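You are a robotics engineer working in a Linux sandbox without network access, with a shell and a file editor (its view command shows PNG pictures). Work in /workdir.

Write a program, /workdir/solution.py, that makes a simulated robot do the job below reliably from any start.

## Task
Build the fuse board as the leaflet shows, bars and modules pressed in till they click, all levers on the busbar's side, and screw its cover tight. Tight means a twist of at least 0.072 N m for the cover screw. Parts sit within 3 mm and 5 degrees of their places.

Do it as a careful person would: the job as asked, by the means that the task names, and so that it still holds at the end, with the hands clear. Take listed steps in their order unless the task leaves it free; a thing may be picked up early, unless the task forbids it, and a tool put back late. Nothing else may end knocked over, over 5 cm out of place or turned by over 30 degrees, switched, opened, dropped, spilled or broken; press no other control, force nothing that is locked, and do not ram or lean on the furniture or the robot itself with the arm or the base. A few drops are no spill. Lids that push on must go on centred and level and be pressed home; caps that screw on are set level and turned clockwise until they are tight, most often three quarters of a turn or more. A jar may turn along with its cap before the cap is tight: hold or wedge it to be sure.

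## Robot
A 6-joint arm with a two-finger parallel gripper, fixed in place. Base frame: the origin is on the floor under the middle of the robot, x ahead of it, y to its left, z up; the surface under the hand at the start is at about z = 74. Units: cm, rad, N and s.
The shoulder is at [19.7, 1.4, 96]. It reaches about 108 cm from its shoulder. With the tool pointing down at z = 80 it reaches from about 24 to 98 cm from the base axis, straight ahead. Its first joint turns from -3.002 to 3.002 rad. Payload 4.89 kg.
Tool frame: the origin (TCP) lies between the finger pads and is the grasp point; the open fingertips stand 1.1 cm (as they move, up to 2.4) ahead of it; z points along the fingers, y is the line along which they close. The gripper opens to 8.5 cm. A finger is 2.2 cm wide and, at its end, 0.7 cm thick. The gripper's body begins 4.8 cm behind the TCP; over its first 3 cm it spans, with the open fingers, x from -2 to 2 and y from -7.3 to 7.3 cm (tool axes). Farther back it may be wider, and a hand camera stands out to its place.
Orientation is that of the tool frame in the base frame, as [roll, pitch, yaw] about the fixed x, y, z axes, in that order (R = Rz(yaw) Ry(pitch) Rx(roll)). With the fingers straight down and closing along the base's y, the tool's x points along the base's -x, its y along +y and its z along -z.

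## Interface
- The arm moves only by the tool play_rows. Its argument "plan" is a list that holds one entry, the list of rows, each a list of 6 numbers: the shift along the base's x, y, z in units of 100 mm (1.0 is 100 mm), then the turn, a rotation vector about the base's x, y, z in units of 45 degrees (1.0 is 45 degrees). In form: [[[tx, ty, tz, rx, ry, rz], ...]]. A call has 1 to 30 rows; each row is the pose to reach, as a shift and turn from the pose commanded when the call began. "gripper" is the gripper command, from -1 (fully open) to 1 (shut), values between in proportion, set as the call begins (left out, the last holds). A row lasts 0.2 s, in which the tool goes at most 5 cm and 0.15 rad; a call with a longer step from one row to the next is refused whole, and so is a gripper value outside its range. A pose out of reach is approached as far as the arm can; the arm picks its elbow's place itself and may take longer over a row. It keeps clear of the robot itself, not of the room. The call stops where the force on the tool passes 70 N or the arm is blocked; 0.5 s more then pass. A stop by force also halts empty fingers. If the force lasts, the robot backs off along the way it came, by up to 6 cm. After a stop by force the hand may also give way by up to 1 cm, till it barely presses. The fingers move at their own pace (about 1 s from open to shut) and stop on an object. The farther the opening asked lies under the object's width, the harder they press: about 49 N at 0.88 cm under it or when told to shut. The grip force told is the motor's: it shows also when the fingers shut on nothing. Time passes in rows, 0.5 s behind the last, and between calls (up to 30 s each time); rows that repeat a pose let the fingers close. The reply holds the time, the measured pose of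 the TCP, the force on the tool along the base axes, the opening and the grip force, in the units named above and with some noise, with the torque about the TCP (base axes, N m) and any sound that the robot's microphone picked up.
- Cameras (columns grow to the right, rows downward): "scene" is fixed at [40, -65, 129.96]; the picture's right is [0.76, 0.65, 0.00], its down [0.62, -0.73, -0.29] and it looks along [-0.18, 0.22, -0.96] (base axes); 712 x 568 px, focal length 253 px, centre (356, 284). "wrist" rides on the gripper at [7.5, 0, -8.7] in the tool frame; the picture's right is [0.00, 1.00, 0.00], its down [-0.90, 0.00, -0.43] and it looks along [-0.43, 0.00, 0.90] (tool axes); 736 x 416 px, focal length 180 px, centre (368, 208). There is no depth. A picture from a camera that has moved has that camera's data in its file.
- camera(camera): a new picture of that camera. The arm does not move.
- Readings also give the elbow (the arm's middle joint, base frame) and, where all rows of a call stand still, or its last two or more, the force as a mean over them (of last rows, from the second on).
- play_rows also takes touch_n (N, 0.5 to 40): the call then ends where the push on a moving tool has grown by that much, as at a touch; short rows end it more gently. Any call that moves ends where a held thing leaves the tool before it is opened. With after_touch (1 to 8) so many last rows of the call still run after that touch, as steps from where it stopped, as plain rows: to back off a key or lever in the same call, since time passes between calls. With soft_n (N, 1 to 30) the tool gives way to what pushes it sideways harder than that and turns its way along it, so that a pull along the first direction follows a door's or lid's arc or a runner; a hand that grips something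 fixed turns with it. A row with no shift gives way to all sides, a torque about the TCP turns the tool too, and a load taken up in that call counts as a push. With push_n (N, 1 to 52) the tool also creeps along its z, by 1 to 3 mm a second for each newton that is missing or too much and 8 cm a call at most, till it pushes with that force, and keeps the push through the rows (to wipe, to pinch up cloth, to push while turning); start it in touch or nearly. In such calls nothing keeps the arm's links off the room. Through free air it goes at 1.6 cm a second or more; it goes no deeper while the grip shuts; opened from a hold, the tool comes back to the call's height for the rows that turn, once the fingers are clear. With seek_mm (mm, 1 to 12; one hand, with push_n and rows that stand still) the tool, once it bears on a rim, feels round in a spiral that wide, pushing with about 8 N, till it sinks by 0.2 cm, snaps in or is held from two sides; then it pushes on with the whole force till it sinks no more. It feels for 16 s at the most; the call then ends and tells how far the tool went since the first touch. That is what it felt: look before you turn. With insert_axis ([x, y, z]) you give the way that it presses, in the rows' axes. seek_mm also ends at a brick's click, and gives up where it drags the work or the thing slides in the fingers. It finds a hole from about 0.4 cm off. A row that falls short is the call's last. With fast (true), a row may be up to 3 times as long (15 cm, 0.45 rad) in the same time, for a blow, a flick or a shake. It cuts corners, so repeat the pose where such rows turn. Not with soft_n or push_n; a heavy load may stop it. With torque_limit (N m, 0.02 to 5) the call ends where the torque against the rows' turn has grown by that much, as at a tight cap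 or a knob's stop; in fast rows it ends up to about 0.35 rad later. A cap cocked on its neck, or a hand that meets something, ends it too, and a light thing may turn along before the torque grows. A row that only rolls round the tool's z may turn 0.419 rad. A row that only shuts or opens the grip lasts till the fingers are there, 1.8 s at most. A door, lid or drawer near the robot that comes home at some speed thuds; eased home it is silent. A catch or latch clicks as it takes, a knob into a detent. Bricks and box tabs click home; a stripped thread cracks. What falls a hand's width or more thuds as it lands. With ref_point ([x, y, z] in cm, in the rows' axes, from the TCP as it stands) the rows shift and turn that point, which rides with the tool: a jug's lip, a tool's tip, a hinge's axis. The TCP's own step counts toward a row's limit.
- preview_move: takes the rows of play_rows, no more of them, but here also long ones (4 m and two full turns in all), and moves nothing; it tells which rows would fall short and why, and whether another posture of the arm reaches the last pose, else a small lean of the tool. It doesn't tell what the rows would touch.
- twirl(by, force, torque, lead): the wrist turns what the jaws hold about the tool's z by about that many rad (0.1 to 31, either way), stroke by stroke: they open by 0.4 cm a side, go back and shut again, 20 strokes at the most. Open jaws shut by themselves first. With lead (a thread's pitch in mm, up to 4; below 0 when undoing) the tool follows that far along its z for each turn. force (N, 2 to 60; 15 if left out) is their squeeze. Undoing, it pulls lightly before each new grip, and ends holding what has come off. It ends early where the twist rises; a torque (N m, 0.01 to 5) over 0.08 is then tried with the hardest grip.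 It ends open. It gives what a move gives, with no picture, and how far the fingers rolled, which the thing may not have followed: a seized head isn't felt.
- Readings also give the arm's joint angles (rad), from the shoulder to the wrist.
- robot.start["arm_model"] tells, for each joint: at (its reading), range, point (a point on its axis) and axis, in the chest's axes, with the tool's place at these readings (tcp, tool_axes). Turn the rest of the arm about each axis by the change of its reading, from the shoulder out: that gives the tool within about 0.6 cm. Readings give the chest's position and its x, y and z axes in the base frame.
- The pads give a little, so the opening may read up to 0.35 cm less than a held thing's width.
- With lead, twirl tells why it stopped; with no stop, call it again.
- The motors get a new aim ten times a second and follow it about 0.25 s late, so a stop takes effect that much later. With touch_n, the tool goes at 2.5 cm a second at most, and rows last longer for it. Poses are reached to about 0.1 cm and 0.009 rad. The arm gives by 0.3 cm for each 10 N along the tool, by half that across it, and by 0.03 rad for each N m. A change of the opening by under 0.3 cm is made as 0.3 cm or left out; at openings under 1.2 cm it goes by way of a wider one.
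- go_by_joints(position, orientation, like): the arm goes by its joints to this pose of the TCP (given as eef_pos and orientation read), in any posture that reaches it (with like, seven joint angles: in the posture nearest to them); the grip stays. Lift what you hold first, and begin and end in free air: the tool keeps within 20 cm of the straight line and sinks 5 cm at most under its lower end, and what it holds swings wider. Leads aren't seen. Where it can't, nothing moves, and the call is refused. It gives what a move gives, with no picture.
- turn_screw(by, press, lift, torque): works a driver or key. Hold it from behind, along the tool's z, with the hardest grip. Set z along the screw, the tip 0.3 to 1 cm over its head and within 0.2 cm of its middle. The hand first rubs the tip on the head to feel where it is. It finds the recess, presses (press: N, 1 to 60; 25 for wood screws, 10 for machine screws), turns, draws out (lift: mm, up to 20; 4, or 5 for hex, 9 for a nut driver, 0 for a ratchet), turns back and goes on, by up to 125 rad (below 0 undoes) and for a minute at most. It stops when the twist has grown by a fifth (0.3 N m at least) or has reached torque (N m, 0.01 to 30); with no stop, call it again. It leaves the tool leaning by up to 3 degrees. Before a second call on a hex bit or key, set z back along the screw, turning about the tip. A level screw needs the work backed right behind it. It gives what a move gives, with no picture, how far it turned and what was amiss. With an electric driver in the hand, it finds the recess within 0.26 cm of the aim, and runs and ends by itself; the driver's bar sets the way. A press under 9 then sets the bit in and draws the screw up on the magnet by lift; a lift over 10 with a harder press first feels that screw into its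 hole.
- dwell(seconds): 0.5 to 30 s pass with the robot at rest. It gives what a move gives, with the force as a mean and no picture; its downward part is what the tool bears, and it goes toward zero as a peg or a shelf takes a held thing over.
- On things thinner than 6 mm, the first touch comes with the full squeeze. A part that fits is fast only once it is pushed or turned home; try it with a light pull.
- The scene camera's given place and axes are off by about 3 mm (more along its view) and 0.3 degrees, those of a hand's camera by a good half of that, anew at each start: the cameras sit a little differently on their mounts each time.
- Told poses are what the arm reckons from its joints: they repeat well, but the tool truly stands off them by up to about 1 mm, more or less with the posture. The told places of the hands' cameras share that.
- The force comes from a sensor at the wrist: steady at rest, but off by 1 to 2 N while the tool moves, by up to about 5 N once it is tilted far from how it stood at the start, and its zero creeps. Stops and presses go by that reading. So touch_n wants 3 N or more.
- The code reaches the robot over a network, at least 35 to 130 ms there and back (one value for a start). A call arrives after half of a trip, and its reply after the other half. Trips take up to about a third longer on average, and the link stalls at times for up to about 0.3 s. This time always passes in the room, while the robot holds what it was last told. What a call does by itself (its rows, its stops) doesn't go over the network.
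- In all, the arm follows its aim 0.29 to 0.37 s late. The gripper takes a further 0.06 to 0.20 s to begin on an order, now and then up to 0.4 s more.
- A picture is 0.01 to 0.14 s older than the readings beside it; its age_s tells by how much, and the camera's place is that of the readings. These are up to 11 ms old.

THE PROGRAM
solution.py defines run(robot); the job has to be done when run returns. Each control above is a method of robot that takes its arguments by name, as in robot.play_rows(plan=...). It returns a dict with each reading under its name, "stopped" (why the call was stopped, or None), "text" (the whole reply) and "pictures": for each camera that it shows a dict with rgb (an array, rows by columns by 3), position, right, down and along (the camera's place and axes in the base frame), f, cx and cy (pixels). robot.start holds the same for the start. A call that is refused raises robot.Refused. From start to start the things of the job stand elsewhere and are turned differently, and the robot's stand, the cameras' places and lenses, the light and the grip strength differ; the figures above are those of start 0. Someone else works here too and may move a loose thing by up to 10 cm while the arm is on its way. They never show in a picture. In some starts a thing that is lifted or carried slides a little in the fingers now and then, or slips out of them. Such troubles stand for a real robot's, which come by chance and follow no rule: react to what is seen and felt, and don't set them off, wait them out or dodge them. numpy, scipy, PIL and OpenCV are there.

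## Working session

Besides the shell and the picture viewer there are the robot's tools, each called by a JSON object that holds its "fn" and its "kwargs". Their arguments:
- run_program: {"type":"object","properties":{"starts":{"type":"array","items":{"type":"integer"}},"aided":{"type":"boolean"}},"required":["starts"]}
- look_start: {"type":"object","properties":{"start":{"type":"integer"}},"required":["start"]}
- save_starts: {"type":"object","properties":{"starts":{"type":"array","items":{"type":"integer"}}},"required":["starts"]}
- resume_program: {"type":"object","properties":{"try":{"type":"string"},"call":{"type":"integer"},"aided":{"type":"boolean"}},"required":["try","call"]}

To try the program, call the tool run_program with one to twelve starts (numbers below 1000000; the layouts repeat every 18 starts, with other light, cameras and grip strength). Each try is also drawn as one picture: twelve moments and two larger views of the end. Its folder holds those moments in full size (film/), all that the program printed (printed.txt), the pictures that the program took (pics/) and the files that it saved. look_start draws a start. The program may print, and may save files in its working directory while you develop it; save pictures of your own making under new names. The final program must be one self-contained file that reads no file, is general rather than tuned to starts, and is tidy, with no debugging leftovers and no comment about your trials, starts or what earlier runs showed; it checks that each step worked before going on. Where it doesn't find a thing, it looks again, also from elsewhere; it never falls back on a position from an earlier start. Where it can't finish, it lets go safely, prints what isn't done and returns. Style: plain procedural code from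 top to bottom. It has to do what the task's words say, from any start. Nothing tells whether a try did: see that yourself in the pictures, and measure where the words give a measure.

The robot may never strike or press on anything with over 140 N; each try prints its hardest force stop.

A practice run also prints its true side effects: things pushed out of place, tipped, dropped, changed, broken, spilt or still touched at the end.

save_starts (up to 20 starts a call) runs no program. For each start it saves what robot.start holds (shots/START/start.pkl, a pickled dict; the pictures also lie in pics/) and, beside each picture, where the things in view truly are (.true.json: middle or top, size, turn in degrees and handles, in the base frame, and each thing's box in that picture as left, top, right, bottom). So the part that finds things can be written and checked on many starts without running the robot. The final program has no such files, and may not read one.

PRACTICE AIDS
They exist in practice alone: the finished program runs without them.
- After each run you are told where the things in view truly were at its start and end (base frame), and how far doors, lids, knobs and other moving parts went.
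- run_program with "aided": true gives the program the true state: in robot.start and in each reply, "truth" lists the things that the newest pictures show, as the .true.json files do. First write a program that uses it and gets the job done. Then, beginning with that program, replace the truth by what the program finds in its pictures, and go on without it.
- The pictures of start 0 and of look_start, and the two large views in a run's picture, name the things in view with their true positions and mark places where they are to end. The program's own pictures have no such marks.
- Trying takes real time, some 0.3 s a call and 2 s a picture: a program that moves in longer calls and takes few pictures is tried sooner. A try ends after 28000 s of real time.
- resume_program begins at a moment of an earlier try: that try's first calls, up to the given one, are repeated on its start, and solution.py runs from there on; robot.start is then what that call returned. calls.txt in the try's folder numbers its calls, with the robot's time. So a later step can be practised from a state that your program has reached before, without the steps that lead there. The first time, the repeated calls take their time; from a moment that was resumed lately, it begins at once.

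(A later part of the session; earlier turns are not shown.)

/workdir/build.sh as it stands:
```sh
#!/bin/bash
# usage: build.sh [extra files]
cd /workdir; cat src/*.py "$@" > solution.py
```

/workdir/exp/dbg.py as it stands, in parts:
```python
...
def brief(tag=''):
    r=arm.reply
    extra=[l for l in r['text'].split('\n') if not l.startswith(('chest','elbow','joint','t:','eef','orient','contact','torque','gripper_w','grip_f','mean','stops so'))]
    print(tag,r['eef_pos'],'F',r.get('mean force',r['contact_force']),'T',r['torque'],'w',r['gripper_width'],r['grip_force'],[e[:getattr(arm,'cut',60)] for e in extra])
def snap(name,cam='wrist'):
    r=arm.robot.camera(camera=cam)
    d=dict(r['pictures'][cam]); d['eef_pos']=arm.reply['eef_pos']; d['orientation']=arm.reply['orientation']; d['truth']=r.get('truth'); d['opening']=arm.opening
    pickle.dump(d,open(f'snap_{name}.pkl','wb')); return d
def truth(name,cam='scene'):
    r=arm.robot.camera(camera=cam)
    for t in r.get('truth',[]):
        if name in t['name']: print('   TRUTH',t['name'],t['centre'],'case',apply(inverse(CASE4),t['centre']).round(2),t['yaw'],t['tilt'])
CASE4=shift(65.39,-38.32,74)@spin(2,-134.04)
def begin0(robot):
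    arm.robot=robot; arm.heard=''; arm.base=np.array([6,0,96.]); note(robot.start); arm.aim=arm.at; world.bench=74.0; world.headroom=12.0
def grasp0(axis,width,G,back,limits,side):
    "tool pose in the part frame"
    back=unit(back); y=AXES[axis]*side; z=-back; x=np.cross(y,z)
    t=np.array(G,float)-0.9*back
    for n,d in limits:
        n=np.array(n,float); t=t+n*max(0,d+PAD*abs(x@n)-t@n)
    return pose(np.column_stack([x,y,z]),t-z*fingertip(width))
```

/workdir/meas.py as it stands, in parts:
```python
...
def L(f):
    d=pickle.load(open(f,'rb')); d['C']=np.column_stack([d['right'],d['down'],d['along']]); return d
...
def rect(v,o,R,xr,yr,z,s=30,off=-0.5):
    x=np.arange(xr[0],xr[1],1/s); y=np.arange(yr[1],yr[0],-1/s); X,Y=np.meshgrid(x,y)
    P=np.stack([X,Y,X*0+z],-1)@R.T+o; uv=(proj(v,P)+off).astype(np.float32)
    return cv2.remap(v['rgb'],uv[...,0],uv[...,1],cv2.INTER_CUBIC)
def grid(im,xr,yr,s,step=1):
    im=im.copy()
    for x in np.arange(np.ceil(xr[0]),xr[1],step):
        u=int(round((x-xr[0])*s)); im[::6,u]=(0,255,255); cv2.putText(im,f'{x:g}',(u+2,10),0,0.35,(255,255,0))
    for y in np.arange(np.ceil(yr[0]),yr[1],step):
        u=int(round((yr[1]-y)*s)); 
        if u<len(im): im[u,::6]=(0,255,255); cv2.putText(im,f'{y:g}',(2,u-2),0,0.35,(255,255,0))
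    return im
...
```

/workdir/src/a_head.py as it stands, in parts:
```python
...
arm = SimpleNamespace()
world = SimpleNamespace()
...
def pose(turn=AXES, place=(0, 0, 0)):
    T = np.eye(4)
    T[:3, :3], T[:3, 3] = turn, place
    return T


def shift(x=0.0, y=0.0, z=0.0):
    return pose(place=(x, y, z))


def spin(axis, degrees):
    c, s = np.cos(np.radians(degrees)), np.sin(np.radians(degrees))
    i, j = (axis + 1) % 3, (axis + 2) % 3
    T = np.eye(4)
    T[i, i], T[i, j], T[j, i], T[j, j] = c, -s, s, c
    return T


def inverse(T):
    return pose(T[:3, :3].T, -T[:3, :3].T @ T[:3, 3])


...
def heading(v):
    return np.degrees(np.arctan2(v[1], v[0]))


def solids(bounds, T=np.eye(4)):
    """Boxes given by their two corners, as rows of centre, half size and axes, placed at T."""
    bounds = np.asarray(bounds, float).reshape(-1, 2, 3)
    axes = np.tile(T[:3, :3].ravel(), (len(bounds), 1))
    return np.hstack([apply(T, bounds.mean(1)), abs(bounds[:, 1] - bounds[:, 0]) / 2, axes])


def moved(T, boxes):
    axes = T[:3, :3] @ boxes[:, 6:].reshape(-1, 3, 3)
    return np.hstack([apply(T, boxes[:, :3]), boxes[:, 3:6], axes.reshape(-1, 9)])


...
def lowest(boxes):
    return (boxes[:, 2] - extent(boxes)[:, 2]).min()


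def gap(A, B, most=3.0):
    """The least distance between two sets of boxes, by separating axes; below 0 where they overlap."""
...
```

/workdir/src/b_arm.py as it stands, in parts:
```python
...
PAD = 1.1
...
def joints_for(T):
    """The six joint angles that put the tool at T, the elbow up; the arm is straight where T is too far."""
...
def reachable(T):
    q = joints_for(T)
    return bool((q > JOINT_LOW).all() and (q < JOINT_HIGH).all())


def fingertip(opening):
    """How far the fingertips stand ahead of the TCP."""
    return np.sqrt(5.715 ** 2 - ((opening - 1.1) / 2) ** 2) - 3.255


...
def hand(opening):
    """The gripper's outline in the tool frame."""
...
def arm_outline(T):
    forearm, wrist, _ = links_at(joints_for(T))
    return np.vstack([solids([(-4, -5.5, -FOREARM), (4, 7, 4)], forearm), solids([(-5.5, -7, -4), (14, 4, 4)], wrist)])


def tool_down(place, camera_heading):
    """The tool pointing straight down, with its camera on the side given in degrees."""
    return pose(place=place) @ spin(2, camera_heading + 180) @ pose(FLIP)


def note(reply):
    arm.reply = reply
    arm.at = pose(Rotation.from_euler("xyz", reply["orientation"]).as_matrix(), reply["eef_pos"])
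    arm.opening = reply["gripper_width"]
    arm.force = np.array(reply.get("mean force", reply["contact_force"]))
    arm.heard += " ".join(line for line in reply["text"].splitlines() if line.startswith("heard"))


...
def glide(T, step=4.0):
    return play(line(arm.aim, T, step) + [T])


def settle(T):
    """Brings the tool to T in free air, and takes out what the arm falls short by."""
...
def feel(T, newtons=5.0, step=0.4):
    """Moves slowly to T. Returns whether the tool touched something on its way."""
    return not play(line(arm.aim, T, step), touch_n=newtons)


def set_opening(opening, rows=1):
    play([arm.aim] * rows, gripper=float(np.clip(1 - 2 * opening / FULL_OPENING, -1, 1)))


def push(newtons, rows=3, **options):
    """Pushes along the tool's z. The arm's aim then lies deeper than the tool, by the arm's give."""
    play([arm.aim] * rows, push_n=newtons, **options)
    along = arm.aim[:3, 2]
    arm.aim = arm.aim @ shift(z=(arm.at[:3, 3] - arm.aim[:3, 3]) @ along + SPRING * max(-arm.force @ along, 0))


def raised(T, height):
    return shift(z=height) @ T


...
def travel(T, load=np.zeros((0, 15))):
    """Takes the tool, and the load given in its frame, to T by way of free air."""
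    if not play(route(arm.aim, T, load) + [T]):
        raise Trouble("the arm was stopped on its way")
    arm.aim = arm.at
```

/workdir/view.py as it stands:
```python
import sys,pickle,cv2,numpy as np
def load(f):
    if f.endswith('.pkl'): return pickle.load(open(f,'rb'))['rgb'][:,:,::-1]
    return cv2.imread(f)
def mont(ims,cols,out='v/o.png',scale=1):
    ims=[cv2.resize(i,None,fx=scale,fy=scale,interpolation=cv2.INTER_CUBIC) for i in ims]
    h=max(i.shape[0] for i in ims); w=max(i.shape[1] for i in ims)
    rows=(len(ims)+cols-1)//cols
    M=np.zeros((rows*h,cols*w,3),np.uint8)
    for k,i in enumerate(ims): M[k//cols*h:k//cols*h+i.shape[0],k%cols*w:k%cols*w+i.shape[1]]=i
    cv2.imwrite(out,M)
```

View /workdir/v/o.png

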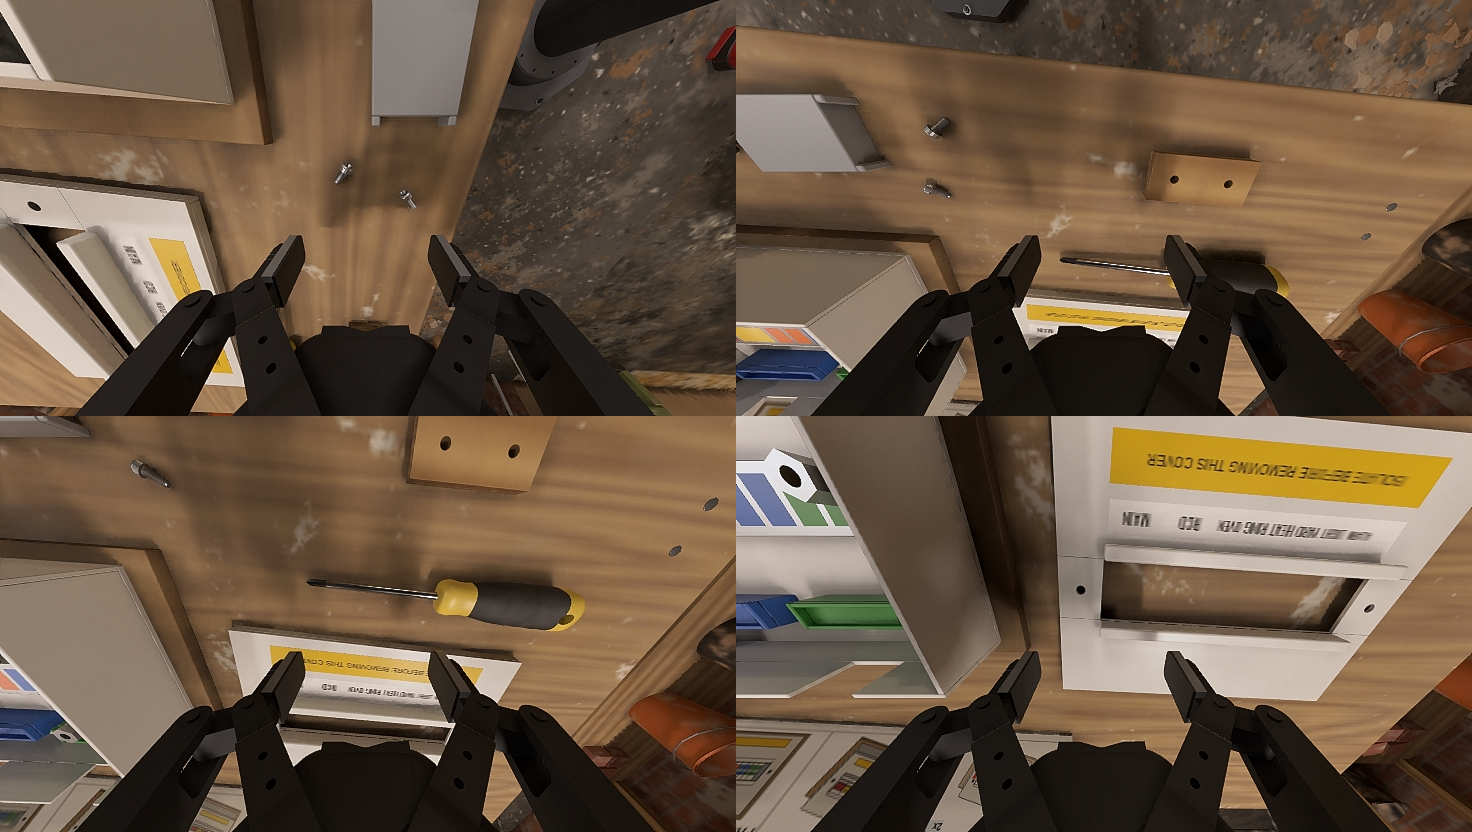

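```bash
cd /workdir; cat > exp/e6.py <<'E'
def pick0(T,w,wo):
    set_opening(wo); travel(raised(T,3)); settle(raised(T,3)); print('  touched',feel(T)); set_opening(0,2); brief('grip')
def put0(T,wo):
    travel(raised(T,10)); glide(raised(T,1)); settle(raised(T,1)); feel(raised(T,-.3),4,0.1); brief('put'); print('  dz',arm.at[2,3]-T[2,3]); set_opening(wo); glide(raised(arm.aim,8),2)
def camlow(P,f):
    return min((f(s) for s in (1,-1)),key=lambda g:(P@g)[2,0])
def best(P,g):
    out=[]
    for a in range(0,360,15):
        Q=pose(place=P[:3,3])@spin(2,a)@pose(P[:3,:3]); T=Q@g
        if reachable(T): q=joints_for(T); out.append((abs(q[4]-1.57)+0.3*abs(q[5])+ (T[:3,2]@[0.6,-0.8,0]<0)*2,a,Q))
    return min(out,key=lambda o:o[0])[2]
def seat(P,g,wo,name):
    T=P@g; travel(raised(T,9)); glide(raised(T,1.6)); settle(raised(T,1.6)); snap(name); feel(raised(T,-1.5),4,0.1); brief('touch'); print('  dz',arm.at[2,3]-T[2,3])
    for n in (10,20,30,40):
        arm.heard=''; push(n); brief(f'push{n}')
        if arm.heard: break
    print('  dz',arm.at[2,3]-T[2,3]); glide(arm.at); set_opening(wo); glide(raised(arm.aim,8)); truth(name)
def run(robot):
    begin0(robot); world.headroom=13
    c,s=np.cos(np.radians(30)),np.sin(np.radians(30))
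    # blank
    P=shift(60.51,-15.10,74.9)@spin(2,-129.94)@spin(1,90)
    up=P[2,:3]; print(up)
    g=camlow(P,lambda k:grasp0(1,4.44,(0,0,5.6),up*c+np.array([0,0,s]),[(up,-.75)],k))
    print(reachable(P@g),joints_for(P@g)); pick0(P@g,4.44,6); glide(raised(arm.aim,5)); snap('blankhand')
    Q=best(shift(53,-17,74),g); print(joints_for(Q@g)); put0(Q@g,6); truth('blank')
    g=grasp0(1,4.44,(0,0,5.0),(0,0,1),[((0,0,1),5.0)],-1)
    if not reachable(Q@g): g=g@spin(2,180)
    pick0(Q@g,4.44,6)
    S=CASE4@shift(-9,0,2.5)
    if not reachable(S@g): S=S@spin(2,180)
    seat(S,g,5.6,'blank')
    # RCD
    P=shift(56.34,-64.23,75.8)@spin(2,121.97)@spin(1,-90)
    up=P[2,:3]; print(up)
    g=camlow(P,lambda k:grasp0(1,4.44,up*0.3+np.array([0,0,6.0]),up*c+np.array([0,0,s]),[(up,-1.6),((0,0,1),4.85)],k))
    print(reachable(P@g),joints_for(P@g)); pick0(P@g,4.44,6); glide(raised(arm.aim,5)); snap('rcdhand')
    Q=best(shift(60,-64,74),g); print(joints_for(Q@g)); put0(Q@g,6); truth('leakage')
    g=grasp0(1,4.44,(0,0,5.0),(0,0,1),[((0,0,1),5.0)],-1)
    S=CASE4@shift(4.5,0,2.5)
    if not reachable(Q@g) or not reachable(S@g): g=g@spin(2,180)
    pick0(Q@g,4.44,6)
    seat(S,g,5.6,'leakage')
    # cover
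    P=shift(91.94,-19.685,74)@spin(2,-137.65)
    g=grasp0(1,6.62,(0,0,1.3),(0,0,1),[((0,0,1),1.3)],-1)
    S=CASE4@shift(0,0,6.6)
    if not reachable(P@g) or not reachable(S@g): g=g@spin(2,180)
    pick0(P@g,6.62,8.6); glide(raised(arm.aim,5)); brief('lifted'); snap('coverhand')
    T=S@g; travel(raised(T,9)); snap('cover9'); glide(raised(T,2.6)); settle(raised(T,2.6)); snap('cover2'); feel(raised(T,-1.5),4,0.1); brief('touch'); print('  dz',arm.at[2,3]-T[2,3])
    for n in (10,20):
        arm.heard=''; push(n); brief(f'push{n}')
    glide(arm.at); set_opening(8.6); glide(raised(arm.aim,8)); truth('cover'); snap('coveron')
    for k,(p,h) in enumerate([((65.8,-15.5),140),((63.3,-11),140)]):
        T=tool_down((p[0],p[1],77.5),h)@shift(x=-4); travel(T); snap(f'screw{k}')
E
./build.sh exp/dbg.py exp/e6.py
```

```text
(no output)
```

{"fn": "run_program", "kwargs": {"starts": [4], "aided": true}}

```text
start 4: the program crashed; ended at 77 s after 41 calls; force stops 0; side effects: none; picture: runs/009_start4/film.png
truly, at the start (base frame, cm): fuse board case middle [65.3, -38.3, 77.7], turned -134.0 degrees; cable entry middle [45.1, -35.2, 75.7], turned -117.0 degrees; cable entry middle [52.2, -23.3, 75.7], turned 178.0 degrees; fuse board cover middle [91.8, -19.6, 75.3], turned -138.0 degrees; earth bar middle [19.9, -64.3, 74.6], turned 5.0 degrees; neutral bar middle [55.7, -77.4, 74.6], turned -55.0 degrees; busbar middle [33.8, -48.7, 74.6], turned -159.0 degrees; main switch middle [52.5, -53.6, 77.9], turned 52.0 degrees; earth leakage switch middle [58.4, -67.5, 75.8], turned -57.0 degrees; orange lever breaker middle [29.8, -67.5, 77.9], turned -132.0 degrees; orange lever breaker middle [48.0, -58.6, 77.9], turned -134.0 degrees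; blue lever breaker middle [41.2, -58.2, 77.9], turned -132.0 degrees; blue lever breaker middle [36.8, -76.9, 77.9], turned -101.0 degrees; green lever breaker middle [45.3, -67.8, 77.9], turned -140.0 degrees; green lever breaker middle [34.3, -63.4, 77.9], turned -131.0 degrees; blanking module middle [58.2, -17.7, 74.9], turned -130.0 degrees
truly, at the end (base frame, cm): fuse board case middle [65.3, -38.3, 77.7], turned -134.0 degrees; cable entry middle [45.1, -35.2, 75.7], turned -117.0 degrees; cable entry middle [52.2, -23.3, 75.7], turned 178.0 degrees; fuse board cover middle [91.8, -19.6, 75.3], turned -138.0 degrees; earth bar middle [19.9, -64.3, 74.6], turned 5.0 degrees; neutral bar middle [55.7, -77.4, 74.6], turned -55.0 degrees; busbar middle [33.8, -48.7, 74.6], turned -159.0 degrees; main switch middle [52.5, -53.6, 77.9], turned 52.0 degrees; earth leakage switch middle [58.4, -67.5, 75.8], turned -57.0 degrees; orange lever breaker middle [29.8, -67.5, 77.9], turned -132.0 degrees; orange lever breaker middle [48.0, -58.6, 77.9], turned -134.0 degrees; blue lever breaker middle [41.2, -58.2, 77.9], turned -132.0 degrees; blue lever breaker middle [36.8, -76.9, 77.9], turned -101.0 degrees; green lever breaker middle [45.3, -67.8, 77.9], turned -140.0 degrees; green lever breaker middle [34.3, -63.4, 77.9], turned -131.0 degrees; blanking module middle [72.3, -32.5, 80.1], turned 46.0 degrees
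[-1.000000e+00  0.000000e+00  6.123234e-17]
True [-0.86108122  0.52065925  2.11862353  2.54530076  1.05492689 -1.75960356]
  touched False
grip [56.49, -19.92, 76.58] F [-0.21, 1.03, 1.03] T [-0.2, 0.02, -0.02] w 4.49 44.6 []
[-0.22956196  0.71447483  1.68926209  1.66328248  2.3974273  -0.677746  ]
put [54.25, -15.71, 80.29] F [2.7, 1.0, 1.2] T [-0.01, 0.13, -0.09] w 4.49 44.1 ['stopped in row 13: the force on the tool changed by as much ']
  dz 0.03472096575666228
   TRUTH blanking module [52.9, -16.7, 77.2] case [ -6.86 -24.01   3.2 ] 44.0 8
  touched True
grip [53.0, -16.99, 82.22] F [-1.06, 0.86, 3.25] T [-0.01, -0.03, 0.0] w 4.52 43.9 []
touch [71.71, -31.92, 85.4] F [-0.7, -0.1, 2.2] T [0.04, 0.13, 0.01] w 4.52 44.0 ['stopped in row 5: the force on the tool changed by as much a']
  dz 1.689441931513315
push10 [71.72, -31.94, 85.39] F [-3.03, 1.14, 7.9] T [0.28, 0.33, 0.01] w 4.52 43.3 []
push20 [71.75, -31.96, 85.38] F [-4.79, 0.89, 16.81] T [0.42, 0.52, 0.03] w 4.52 43.6 []
push30 [71.88, -32.12, 85.22] F [-2.99, -0.45, 24.94] T [0.24, 0.27, 0.02] w 4.49 43.5 []
push40 [71.99, -32.28, 85.08] F [-0.35, -2.89, 33.84] T [0.22, 0.29, 0.03] w 4.52 44.6 []
  dz 1.3694419315133075
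   TRUTH blanking module [72.3, -32.5, 80.1] case [-8.99  0.92  6.1 ] 46.0 9
[1.000000e+00 0.000000e+00 6.123234e-17]
False [-1.05989275  1.49193535  0.          0.96881648  1.5943289   3.10081422]
Traceback (most recent call last):
  File "solution.py", line 341, in run
    print(reachable(P@g),joints_for(P@g)); pick0(P@g,4.44,6); glide(raised(arm.aim,5)); snap('rcdhand')
                                           ~~~~~^^^^^^^^^^^^
  File "solution.py", line 305, in pick0
    set_opening(wo); travel(raised(T,3)); settle(raised(T,3)); print('  touched',feel(T)); set_opening(0,2); brief('grip')
                     ~~~~~~^^^^^^^^^^^^^
  File "solution.py", line 277, in travel
    raise Trouble("the arm was stopped on its way")
<run_path>.Trouble: the arm was stopped on its way
```

```bash
cd /workdir; ls runs/009_start4/film | head -20; cat > /tmp/a.py <<'E'
import sys; sys.path.insert(0,'/workdir')
from view import *
import glob
ims=[load(f'runs/009_start4/snap_{k}.pkl') for k in ('blankhand','blank')]+[load(f) for f in sorted(glob.glob('runs/009_start4/pics/*scene.png'))[-2:]]
mont(ims,2)
E
python3 /tmp/a.py
```

```text
00_0s.png
01_5s.png
02_18s.png
03_24s.png
04_29s.png
05_31s.png
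06_43s.png
07_49s.png
08_55s.png
09_60s.png
10_73s.png
11_77s.png
```

View /workdir/v/o.png

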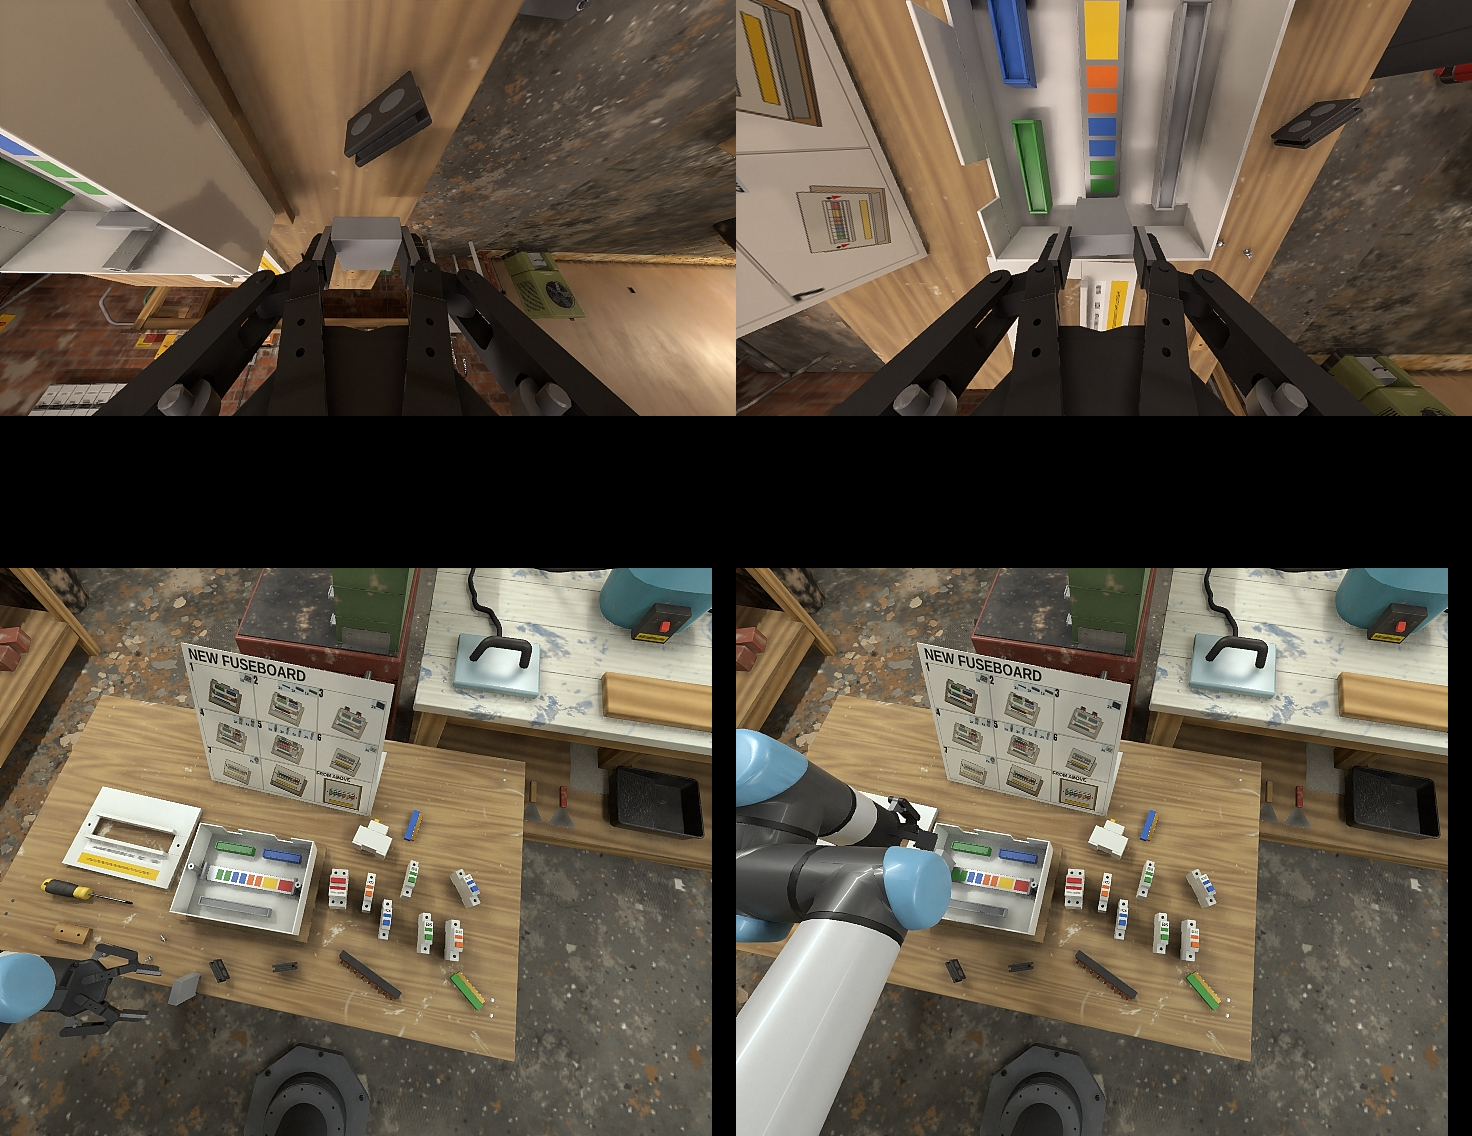

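```bash
cd /workdir; python3 - <<'E'
s=open('exp/e6.py').read()
head=s[:s.index('def run')]
open('exp/lib1.py','w').write(head)
a=s.index('    # RCD'); b=s.index('    # cover')
body=s[s.index('def run'):a].replace('shift(53,-17,74)','shift(57,-19,74)')+s[b:]
open('exp/e6.py','w').write(body)
E
./build.sh exp/dbg.py exp/lib1.py exp/e6.py
```

```text
(no output)
```

{"fn": "run_program", "kwargs": {"starts": [4], "aided": true}}

```text
start 4: the program crashed; ended at 107 s after 63 calls; force stops 1, the hardest at 70 N; side effects: fb cover is still touched; picture: runs/010_start4/film.png
truly, at the start (base frame, cm): fuse board case middle [65.3, -38.3, 77.7], turned -134.0 degrees; cable entry middle [45.1, -35.2, 75.7], turned -117.0 degrees; cable entry middle [52.2, -23.3, 75.7], turned 178.0 degrees; fuse board cover middle [91.8, -19.6, 75.3], turned -138.0 degrees; earth bar middle [19.9, -64.3, 74.6], turned 5.0 degrees; neutral bar middle [55.7, -77.4, 74.6], turned -55.0 degrees; busbar middle [33.8, -48.7, 74.6], turned -159.0 degrees; main switch middle [52.5, -53.6, 77.9], turned 52.0 degrees; earth leakage switch middle [58.4, -67.5, 75.8], turned -57.0 degrees; orange lever breaker middle [29.8, -67.5, 77.9], turned -132.0 degrees; orange lever breaker middle [48.0, -58.6, 77.9], turned -134.0 degrees; blue lever breaker middle [41.2, -58.2, 77.9], turned -132.0 degrees; blue lever breaker middle [36.8, -76.9, 77.9], turned -101.0 degrees; green lever breaker middle [45.3, -67.8, 77.9], turned -140.0 degrees; green lever breaker middle [34.3, -63.4, 77.9], turned -131.0 degrees; blanking module middle [58.2, -17.7, 74.9], turned -130.0 degrees
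truly, at the end (base frame, cm): fuse board case middle [65.4, -38.3, 77.7], turned -134.0 degrees; cable entry middle [45.1, -35.2, 75.7], turned -117.0 degrees; cable entry middle [52.2, -23.3, 75.7], turned 178.0 degrees; fuse board cover middle [65.3, -38.4, 81.9], turned -134.0 degrees; earth bar middle [19.9, -64.3, 74.6], turned 5.0 degrees; neutral bar middle [55.7, -77.4, 74.6], turned -55.0 degrees; busbar middle [33.8, -48.7, 74.6], turned -159.0 degrees; main switch middle [52.5, -53.6, 77.9], turned 52.0 degrees; earth leakage switch middle [58.4, -67.5, 75.8], turned -57.0 degrees; orange lever breaker middle [29.8, -67.5, 77.9], turned -132.0 degrees; orange lever breaker middle [48.0, -58.6, 77.9], turned -134.0 degrees; blue lever breaker middle [41.2, -58.2, 77.9], turned -132.0 degrees; blue lever breaker middle [36.8, -76.9, 77.9], turned -101.0 degrees; green lever breaker middle [45.3, -67.8, 77.9], turned -140.0 degrees; green lever breaker middle [34.3, -63.4, 77.9], turned -131.0 degrees; blanking module middle [71.6, -31.8, 80.0], turned 46.0 degrees
[-1.000000e+00  0.000000e+00  6.123234e-17]
True [-0.86108122  0.52065925  2.11862353  2.54530076  1.05492689 -1.75960356]
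  touched False
grip [56.49, -19.92, 76.58] F [-0.21, 1.03, 1.03] T [-0.2, 0.02, -0.02] w 4.49 44.6 []
[-0.24531521  0.78285724  1.55204342  1.60728492  2.40798029 -0.69511354]
put [58.24, -17.79, 80.3] F [2.1, 0.5, 0.5] T [-0.06, 0.15, -0.07] w 4.49 44.5 ['stopped in row 13: the force on the tool changed by as much ']
  dz 0.044720965756653186
   TRUTH blanking module [57.0, -18.9, 77.5] case [ -8.13 -19.53   3.5 ] 45.0 0
  touched False
grip [56.96, -18.96, 81.21] F [-0.07, 0.1, 1.21] T [-0.04, -0.08, 0.01] w 4.49 44.4 []
touch [71.6, -31.88, 85.28] F [0.3, -0.4, 0.7] T [-0.08, 0.15, 0.02] w 4.49 44.5 ['stopped in row 3: the force on the tool changed by as much a']
  dz 1.5694419315133104
push10 [71.68, -31.94, 84.86] F [-2.07, -2.14, 2.3] T [-0.08, 0.14, 0.07] w 4.49 44.3 []
push20 [71.64, -31.92, 83.85] F [-3.42, -1.31, 4.63] T [-0.08, 0.18, -0.01] w 4.49 44.1 []
push30 [71.65, -31.94, 83.82] F [-7.17, 1.07, 22.62] T [0.03, 0.36, 0.0] w 4.49 44.4 []
push40 [71.57, -31.94, 83.72] F [-13.04, 2.76, 35.7] T [0.14, 0.6, -0.02] w 4.49 44.6 ['heard: snap']
  dz 0.009441931513308077
   TRUTH blanking module [71.6, -31.8, 80.0] case [-9.   -0.07  6.  ] 46.0 0
  touched False
grip [91.88, -19.66, 76.99] F [0.25, 0.23, 1.12] T [0.03, 0.22, -0.12] w 6.8 44.2 []
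lifted [91.91, -19.7, 81.99] F [0.1, -0.6, -4.2] T [0.08, 0.0, 0.01] w 6.8 44.1 []
touch [65.36, -38.37, 83.56] F [-0.5, -0.6, -2.9] T [-0.13, -0.07, 0.01] w 6.8 44.1 ['stopped in row 30: the force on the tool changed by as much ']
  dz -0.08936059851805567
push10 [65.39, -38.4, 83.52] F [-0.82, 0.41, 2.86] T [0.11, 0.23, -0.01] w 6.8 44.5 []
push20 [65.38, -38.38, 83.5] F [-1.74, 2.21, 13.12] T [0.38, 0.47, 0.01] w 6.8 43.9 []
   TRUTH fuse board cover [65.3, -38.4, 81.9] case [ 0.12 -0.01  7.9 ] -134.0 0
Traceback (most recent call last):
  File "solution.py", line 348, in run
    T=tool_down((p[0],p[1],77.5),h)@shift(x=-4); travel(T); snap(f'screw{k}')
                                                 ~~~~~~^^^
  File "solution.py", line 277, in travel
    raise Trouble("the arm was stopped on its way")
<run_path>.Trouble: the arm was stopped on its way
```

```bash
cd /workdir; tail -8 runs/010_start4/calls.txt | cut -c1-150; cat > exp/e7.py <<'E'
def run(robot):
    begin0(robot); world.headroom=13
    for k,(p,h) in enumerate([((65.8,-15.5),-45),((63.3,-11),-45),((65.8,-15.5),10),((63.3,-11),10)]):
        T=tool_down((p[0],p[1],77.5),h+180)@shift(x=-3.5)
        if not reachable(T): print('no'); continue
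        travel(T); snap(f'screw{k}')
E
./build.sh exp/dbg.py exp/lib1.py exp/e7.py
```

```text
56 95.9 s play_rows
57 97.3 s play_rows
58 98.5 s play_rows
59 100.7 s play_rows
60 102.1 s play_rows
61 102.2 s camera
62 102.3 s camera
63 107.3 s play_rows
```

```bash
cd /workdir; cat > exp/e7.py <<'E'
def run(robot):
    begin0(robot); world.headroom=13
    box=solids([(-15,-11.2,0),(15,11.2,9.6)],CASE4); k=0
    for p in ((65.8,-15.5),(63.3,-11)):
      for h in (-60,30,150,230):
        T=tool_down((p[0],p[1],76.5),h)@shift(x=-3.0)
        if not reachable(T) or gap(moved(T,hand(8.5)),box)<0.5: print('no',p,h); continue
        travel(T); snap(f'screw{k}'); k+=1
E
./build.sh exp/dbg.py exp/lib1.py exp/e7.py
```

```text
(no output)
```

{"fn": "resume_program", "kwargs": {"try": "runs/010_start4", "call": 60, "aided": true}}

```text
start 4: the program ran to its end; ended at 142 s after 13 calls; force stops 0; side effects: none; picture: runs/011_start4/film.png
truly, at the start (base frame, cm): fuse board case middle [65.3, -38.3, 77.7], turned -134.0 degrees; cable entry middle [45.1, -35.2, 75.7], turned -117.0 degrees; cable entry middle [52.2, -23.3, 75.7], turned 178.0 degrees; fuse board cover middle [91.8, -19.6, 75.3], turned -138.0 degrees; earth bar middle [19.9, -64.3, 74.6], turned 5.0 degrees; neutral bar middle [55.7, -77.4, 74.6], turned -55.0 degrees; busbar middle [33.8, -48.7, 74.6], turned -159.0 degrees; main switch middle [52.5, -53.6, 77.9], turned 52.0 degrees; earth leakage switch middle [58.4, -67.5, 75.8], turned -57.0 degrees; orange lever breaker middle [29.8, -67.5, 77.9], turned -132.0 degrees; orange lever breaker middle [48.0, -58.6, 77.9], turned -134.0 degrees; blue lever breaker middle [41.2, -58.2, 77.9], turned -132.0 degrees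; blue lever breaker middle [36.8, -76.9, 77.9], turned -101.0 degrees; green lever breaker middle [45.3, -67.8, 77.9], turned -140.0 degrees; green lever breaker middle [34.3, -63.4, 77.9], turned -131.0 degrees; blanking module middle [58.2, -17.7, 74.9], turned -130.0 degrees
truly, at the end (base frame, cm): fuse board case middle [65.4, -38.3, 77.7], turned -134.0 degrees; cable entry middle [45.1, -35.2, 75.7], turned -117.0 degrees; cable entry middle [52.2, -23.3, 75.7], turned 178.0 degrees; fuse board cover middle [65.3, -38.4, 81.9], turned -134.0 degrees; earth bar middle [19.9, -64.3, 74.6], turned 5.0 degrees; neutral bar middle [55.7, -77.4, 74.6], turned -55.0 degrees; busbar middle [33.8, -48.7, 74.6], turned -159.0 degrees; main switch middle [52.5, -53.6, 77.9], turned 52.0 degrees; earth leakage switch middle [58.4, -67.5, 75.8], turned -57.0 degrees; orange lever breaker middle [29.8, -67.5, 77.9], turned -132.0 degrees; orange lever breaker middle [48.0, -58.6, 77.9], turned -134.0 degrees; blue lever breaker middle [41.2, -58.2, 77.9], turned -132.0 degrees; blue lever breaker middle [36.8, -76.9, 77.9], turned -101.0 degrees; green lever breaker middle [45.3, -67.8, 77.9], turned -140.0 degrees; green lever breaker middle [34.3, -63.4, 77.9], turned -131.0 degrees; blanking module middle [71.6, -31.8, 80.0], turned 46.0 degrees
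no (65.8, -15.5) 30
no (65.8, -15.5) 150
```

```bash
cd /workdir; cat > /tmp/a.py <<'E'
import sys; sys.path.insert(0,'/workdir')
from view import *
from meas import *
ims=[]
for k in range(6):
    v=L(f'runs/011_start4/snap_screw{k}.pkl')
    p=(65.8,-15.5) if k<2 else (63.3,-11)
    r=rect(v,np.array([p[0],p[1],74]),np.eye(3),(-2,2),(-2,2),0.3,80)
    ims.append(grid(r,(-2,2),(-2,2),80)[:,:,::-1])
mont(ims,3)
E
python3 /tmp/a.py
```

```text
(no output)
```

View /workdir/v/o.png

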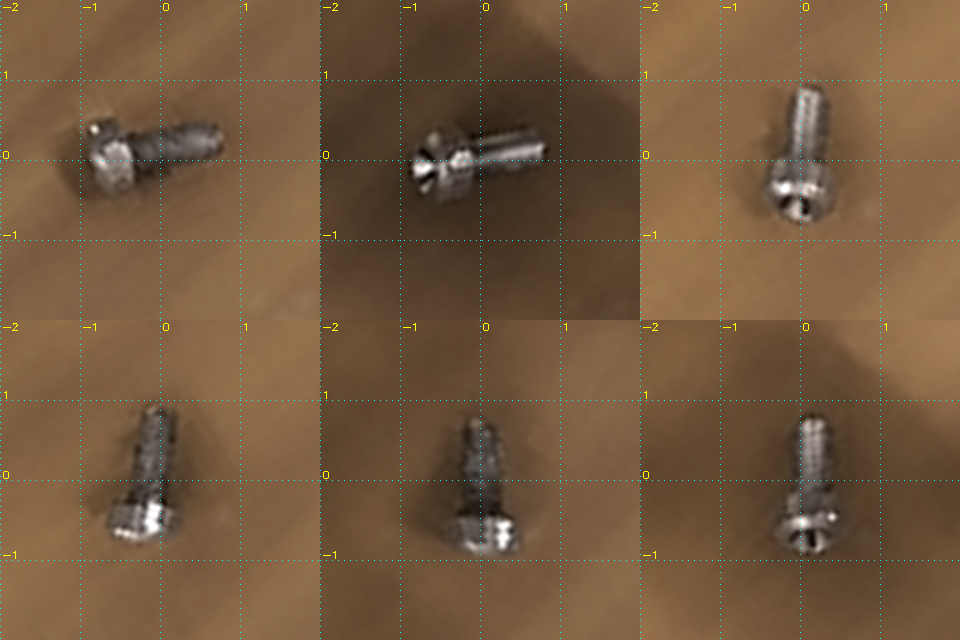

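```bash
cd /workdir; cat > exp/e8.py <<'E'
def screw_grasp(theta,ahead=0.05):
    "screw frame: origin at the head's middle, z from tip to head; tool pose in the lying frame (u,w,v)"
    c,s=np.cos(np.radians(theta)),np.sin(np.radians(theta))
    z=np.array([s,0,-c]); x=np.array([c,0,s]); y=np.cross(z,x)
    apex=np.array([-ahead,0,0.04])
    return pose(np.column_stack([x,y,z]),apex+PAD*x-z*fingertip(0.8))
def run(robot):
    begin0(robot); world.headroom=13; arm.cut=300
    box=solids([(-15,-11.2,0),(15,11.2,9.6)],CASE4)
    L=shift(65.2,-15.5,74)@spin(2,9)
    T=L@screw_grasp(58)
    print(reachable(T),joints_for(T),gap(moved(T,hand(2)),box),lowest(moved(T,hand(2))),lowest(arm_outline(T)))
    set_opening(2.0); travel(raised(T,2)); settle(raised(T,1)); snap('pre')
    print(feel(raised(T,-0.3),3,0.05)); brief('touch'); print('dz',arm.at[2,3]-T[2,3])
    T=raised(arm.at,0.05); settle(T); brief('there'); set_opening(0,2); brief('grip'); T=arm.at
    glide(raised(T,3),1); brief('up'); snap('held')
    S=L@shift(0,0,0.42)@spin(1,-90+9.5)
    g=inverse(S)@T
    H=CASE4@shift(-11.7,0,7.7+1.355)
    for a in range(0,360,15):
        T=H@spin(2,a)@g
        print(a,reachable(T),round(heading(T[:3,0])),round(gap(moved(raised(T,-.5),hand(1.6)),solids([(-10,-3.3,0),(10,3.3,9.6)],CASE4)),2))
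    arm.g=g
    T=max((H@spin(2,a)@g for a in range(0,360,15) if reachable(H@spin(2,a)@g)),key=lambda T:gap(moved(raised(T,-.5),hand(1.6)),solids([(-10,-3.3,0),(10,3.3,9.6)],CASE4)))
    travel(raised(T,2)); settle(raised(T,2)); snap('above2'); settle(raised(T,0.3)); snap('above'); print(repr(T),repr(g))
E
./build.sh exp/dbg.py exp/lib1.py exp/e8.py
```

```text
(no output)
```

{"fn": "resume_program", "kwargs": {"try": "runs/010_start4", "call": 60}}

```text
start 4: the program ran to its end; ended at 144 s after 23 calls; force stops 0; side effects: fb screw1 is still touched; picture: runs/012_start4/film.png
truly, at the start (base frame, cm): fuse board case middle [65.3, -38.3, 77.7], turned -134.0 degrees; cable entry middle [45.1, -35.2, 75.7], turned -117.0 degrees; cable entry middle [52.2, -23.3, 75.7], turned 178.0 degrees; fuse board cover middle [91.8, -19.6, 75.3], turned -138.0 degrees; earth bar middle [19.9, -64.3, 74.6], turned 5.0 degrees; neutral bar middle [55.7, -77.4, 74.6], turned -55.0 degrees; busbar middle [33.8, -48.7, 74.6], turned -159.0 degrees; main switch middle [52.5, -53.6, 77.9], turned 52.0 degrees; earth leakage switch middle [58.4, -67.5, 75.8], turned -57.0 degrees; orange lever breaker middle [29.8, -67.5, 77.9], turned -132.0 degrees; orange lever breaker middle [48.0, -58.6, 77.9], turned -134.0 degrees; blue lever breaker middle [41.2, -58.2, 77.9], turned -132.0 degrees; blue lever breaker middle [36.8, -76.9, 77.9], turned -101.0 degrees; green lever breaker middle [45.3, -67.8, 77.9], turned -140.0 degrees; green lever breaker middle [34.3, -63.4, 77.9], turned -131.0 degrees; blanking module middle [58.2, -17.7, 74.9], turned -130.0 degrees
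truly, at the end (base frame, cm): fuse board case middle [65.4, -38.3, 77.7], turned -134.0 degrees; cable entry middle [45.1, -35.2, 75.7], turned -117.0 degrees; cable entry middle [52.2, -23.3, 75.7], turned 178.0 degrees; fuse board cover middle [65.3, -38.4, 81.9], turned -134.0 degrees; earth bar middle [19.9, -64.3, 74.6], turned 5.0 degrees; neutral bar middle [55.7, -77.4, 74.6], turned -55.0 degrees; busbar middle [33.8, -48.7, 74.6], turned -159.0 degrees; main switch middle [52.5, -53.6, 77.9], turned 52.0 degrees; earth leakage switch middle [58.4, -67.5, 75.8], turned -57.0 degrees; orange lever breaker middle [29.8, -67.5, 77.9], turned -132.0 degrees; orange lever breaker middle [48.0, -58.6, 77.9], turned -134.0 degrees; blue lever breaker middle [41.2, -58.2, 77.9], turned -132.0 degrees; blue lever breaker middle [36.8, -76.9, 77.9], turned -101.0 degrees; green lever breaker middle [45.3, -67.8, 77.9], turned -140.0 degrees; green lever breaker middle [34.3, -63.4, 77.9], turned -131.0 degrees; blanking module middle [71.6, -31.8, 80.0], turned 46.0 degrees
True [-0.79439573  0.92848604  2.254698    3.93177391  0.80855749  2.50236417] 2.7409375797270426 74.04835960278055 75.61946200335008
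True
touch [63.68, -15.7, 76.25] F [2.6, 0.8, 0.7] T [-0.09, 0.18, 0.0] w 2.04 0.1 ["stopped in row 26: the force on the tool changed by as much as was asked; the commanded pose now lies on the row's line, as far along as the tool got"]
dz -0.025410967912250726
there [63.69, -15.7, 76.27] F [2.8, 0.8, 0.7] T [-0.11, 0.32, 0.01] w 2.04 0.1 []
grip [63.69, -15.7, 76.27] F [2.62, 0.88, 0.75] T [-0.1, 0.33, 0.02] w 0.88 44.8 []
up [63.62, -15.69, 79.27] F [2.7, 0.7, -0.2] T [-0.08, 0.22, -0.01] w 0.88 45.1 []
0 True -134 -0.7
15 True -119 -0.97
30 True -104 -1.08
45 True -89 -1.17
60 True -74 -1.08
75 True -59 -0.79
90 False -44 -0.31
105 False -29 -0.21
120 True -14 0.02
135 True 1 0.37
150 True 16 0.64
165 True 31 0.95
180 True 46 1.32
195 True 61 0.94
210 True 76 0.61
225 True 91 0.32
240 True 106 -0.04
255 True 121 -0.29
270 True 136 -0.4
285 True 151 -0.86
300 True 166 -1.15
315 True -179 -1.23
330 True -164 -1.13
345 True -149 -1.0
array([[ 6.46284260e-01,  7.15654726e-01, -2.64867833e-01,
         7.45892760e+01],
       [ 6.62190184e-01, -6.98454231e-01, -2.71414529e-01,
        -2.87515308e+01],
       [-3.79237149e-01,  1.80590214e-05, -9.25299510e-01,
         8.48621515e+01],
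       [ 0.00000000e+00,  0.00000000e+00,  0.00000000e+00,
         1.00000000e+00]]) array([[ 9.25289722e-01, -4.59225871e-03, -3.79233227e-01,
         1.57331099e+00],
       [-4.25606331e-03, -9.99989455e-01,  1.72484527e-03,
         3.86783741e-02],
       [-3.79237149e-01,  1.80590214e-05, -9.25299510e-01,
         1.80715149e+00],
       [ 0.00000000e+00,  0.00000000e+00,  0.00000000e+00,
         1.00000000e+00]])
```

```bash
cd /workdir; cat > /tmp/a.py <<'E'
import sys; sys.path.insert(0,'/workdir')
from view import *
ims=[load(f'runs/012_start4/snap_{k}.pkl')[170:290,308:428] for k in ('pre','held','above2','above')]
mont(ims,4,scale=3)
a=cv2.imread('v/o.png'); b=load('runs/012_start4/snap_above.pkl')
mont([a,b],1)
E
python3 /tmp/a.py; cat runs/012_start4/calls.txt | tail -3
```

```text
81 143.1 s play_rows
82 144.3 s play_rows
83 144.4 s camera
```

View /workdir/v/o.png

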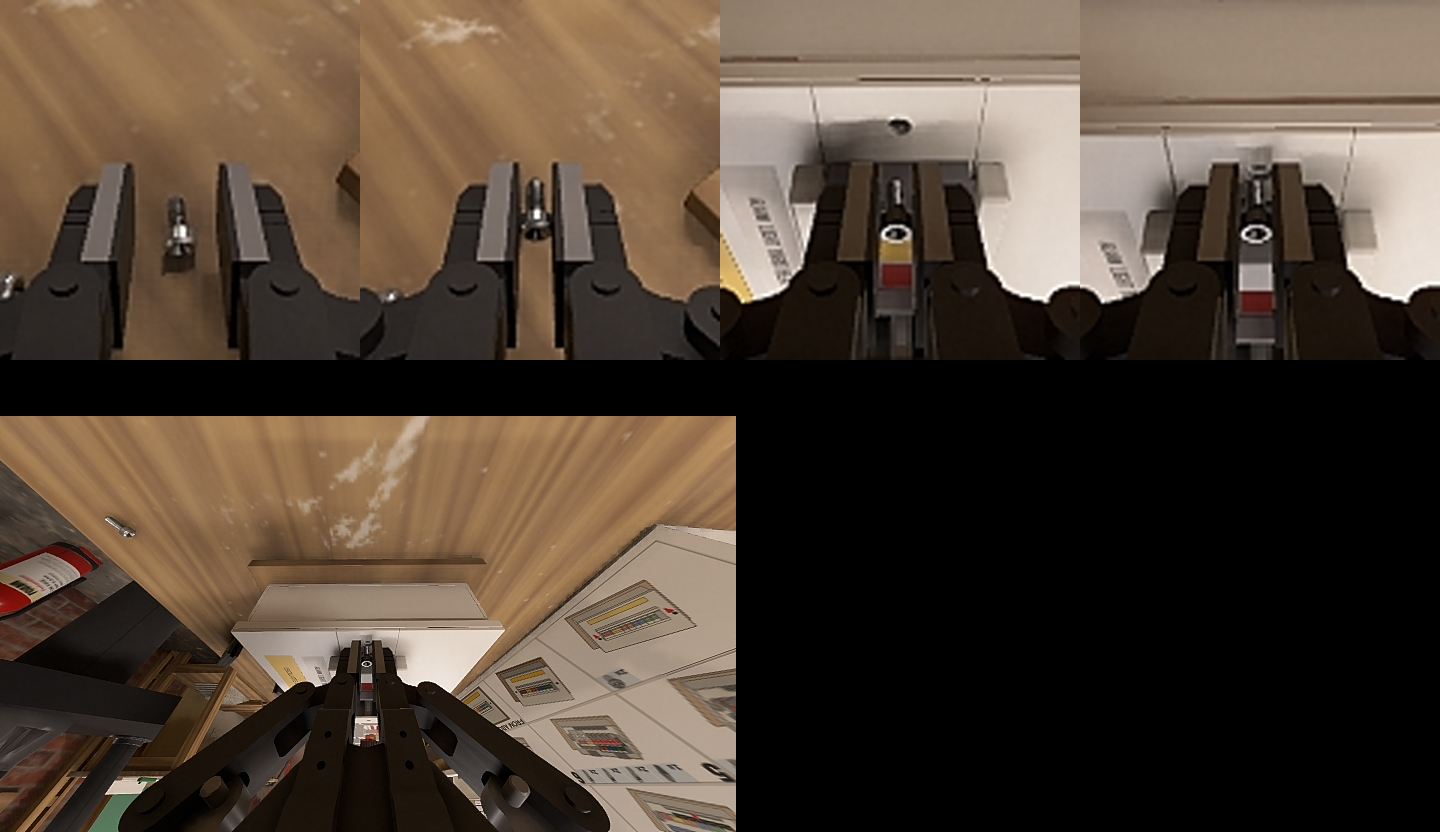

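```bash
cd /workdir; cat > exp/e9.py <<'E'
def run(robot):
    begin0(robot); arm.cut=300
E
cat > exp/e9.py <<'E'
def run(robot):
    arm.robot=robot; arm.heard=''; arm.base=np.array([6,0,96.]); world.bench=74.0; world.headroom=13; arm.cut=300
    note(robot.dwell(seconds=0.5)); arm.aim=arm.at
    T=raised(arm.at,-0.3)
    print(feel(raised(T,-1.0),3,0.05)); brief('touch'); print('dz',arm.at[2,3]-T[2,3]); snap('in')
    glide(raised(arm.at,0.04)); brief('eased')
    set_opening(1.8); glide(arm.aim@shift(z=-3),1); snap('free')
    H=CASE4@shift(-11.7,0,7.7)
    T=tool_down(H[:3,3]+(0,0,2.46+2.5),46); glide(T); settle(T); snap('free2')
    print(repr(T))
E
./build.sh exp/dbg.py exp/lib1.py exp/e9.py
```

```text
(no output)
```

{"fn": "resume_program", "kwargs": {"try": "runs/012_start4", "call": 82}}

```text
start 4: the program ran to its end; ended at 160 s after 12 calls; force stops 0; side effects: none; picture: runs/013_start4/film.png
truly, at the start (base frame, cm): fuse board case middle [65.3, -38.3, 77.7], turned -134.0 degrees; cable entry middle [45.1, -35.2, 75.7], turned -117.0 degrees; cable entry middle [52.2, -23.3, 75.7], turned 178.0 degrees; fuse board cover middle [91.8, -19.6, 75.3], turned -138.0 degrees; earth bar middle [19.9, -64.3, 74.6], turned 5.0 degrees; neutral bar middle [55.7, -77.4, 74.6], turned -55.0 degrees; busbar middle [33.8, -48.7, 74.6], turned -159.0 degrees; main switch middle [52.5, -53.6, 77.9], turned 52.0 degrees; earth leakage switch middle [58.4, -67.5, 75.8], turned -57.0 degrees; orange lever breaker middle [29.8, -67.5, 77.9], turned -132.0 degrees; orange lever breaker middle [48.0, -58.6, 77.9], turned -134.0 degrees; blue lever breaker middle [41.2, -58.2, 77.9], turned -132.0 degrees; blue lever breaker middle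 [36.8, -76.9, 77.9], turned -101.0 degrees; green lever breaker middle [45.3, -67.8, 77.9], turned -140.0 degrees; green lever breaker middle [34.3, -63.4, 77.9], turned -131.0 degrees; blanking module middle [58.2, -17.7, 74.9], turned -130.0 degrees
truly, at the end (base frame, cm): fuse board case middle [65.4, -38.3, 77.7], turned -134.0 degrees; cable entry middle [45.1, -35.2, 75.7], turned -117.0 degrees; cable entry middle [52.2, -23.3, 75.7], turned 178.0 degrees; fuse board cover middle [65.3, -38.4, 81.9], turned -134.0 degrees; earth bar middle [19.9, -64.3, 74.6], turned 5.0 degrees; neutral bar middle [55.7, -77.4, 74.6], turned -55.0 degrees; busbar middle [33.8, -48.7, 74.6], turned -159.0 degrees; main switch middle [52.5, -53.6, 77.9], turned 52.0 degrees; earth leakage switch middle [58.4, -67.5, 75.8], turned -57.0 degrees; orange lever breaker middle [29.8, -67.5, 77.9], turned -132.0 degrees; orange lever breaker middle [48.0, -58.6, 77.9], turned -134.0 degrees; blue lever breaker middle [41.2, -58.2, 77.9], turned -132.0 degrees; blue lever breaker middle [36.8, -76.9, 77.9], turned -101.0 degrees; green lever breaker middle [45.3, -67.8, 77.9], turned -140.0 degrees; green lever breaker middle [34.3, -63.4, 77.9], turned -131.0 degrees; blanking module middle [71.6, -31.8, 80.0], turned 46.0 degrees
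True
touch [74.56, -28.75, 84.35] F [1.2, -0.2, 1.7] T [0.04, 0.12, -0.02] w 0.88 44.9 ["stopped in row 20: the force on the tool changed by as much as was asked; the commanded pose now lies on the row's line, as far along as the tool got"]
dz -0.5000000000000142
eased [74.56, -28.75, 84.35] F [1.4, 0.2, 1.2] T [0.0, 0.19, -0.03] w 0.88 45.0 []
array([[  0.69465837,   0.7193398 ,   0.        ,  73.52337662],
       [  0.7193398 ,  -0.69465837,   0.        , -29.90940045],
       [  0.        ,   0.        ,  -1.        ,  86.66      ],
       [  0.        ,   0.        ,   0.        ,   1.        ]])
```

```bash
cd /workdir; cat > crop.py <<'E'
import sys
from view import *
run=sys.argv[1]; import glob; d=glob.glob(f'runs/{run}_*')[0]
ims=[load(f'{d}/snap_{k}.pkl')[160:280,308:428] for k in sys.argv[2:]]
mont(ims,4,scale=3)
E
python3 crop.py 013 in free free2
```

```text
(no output)
```

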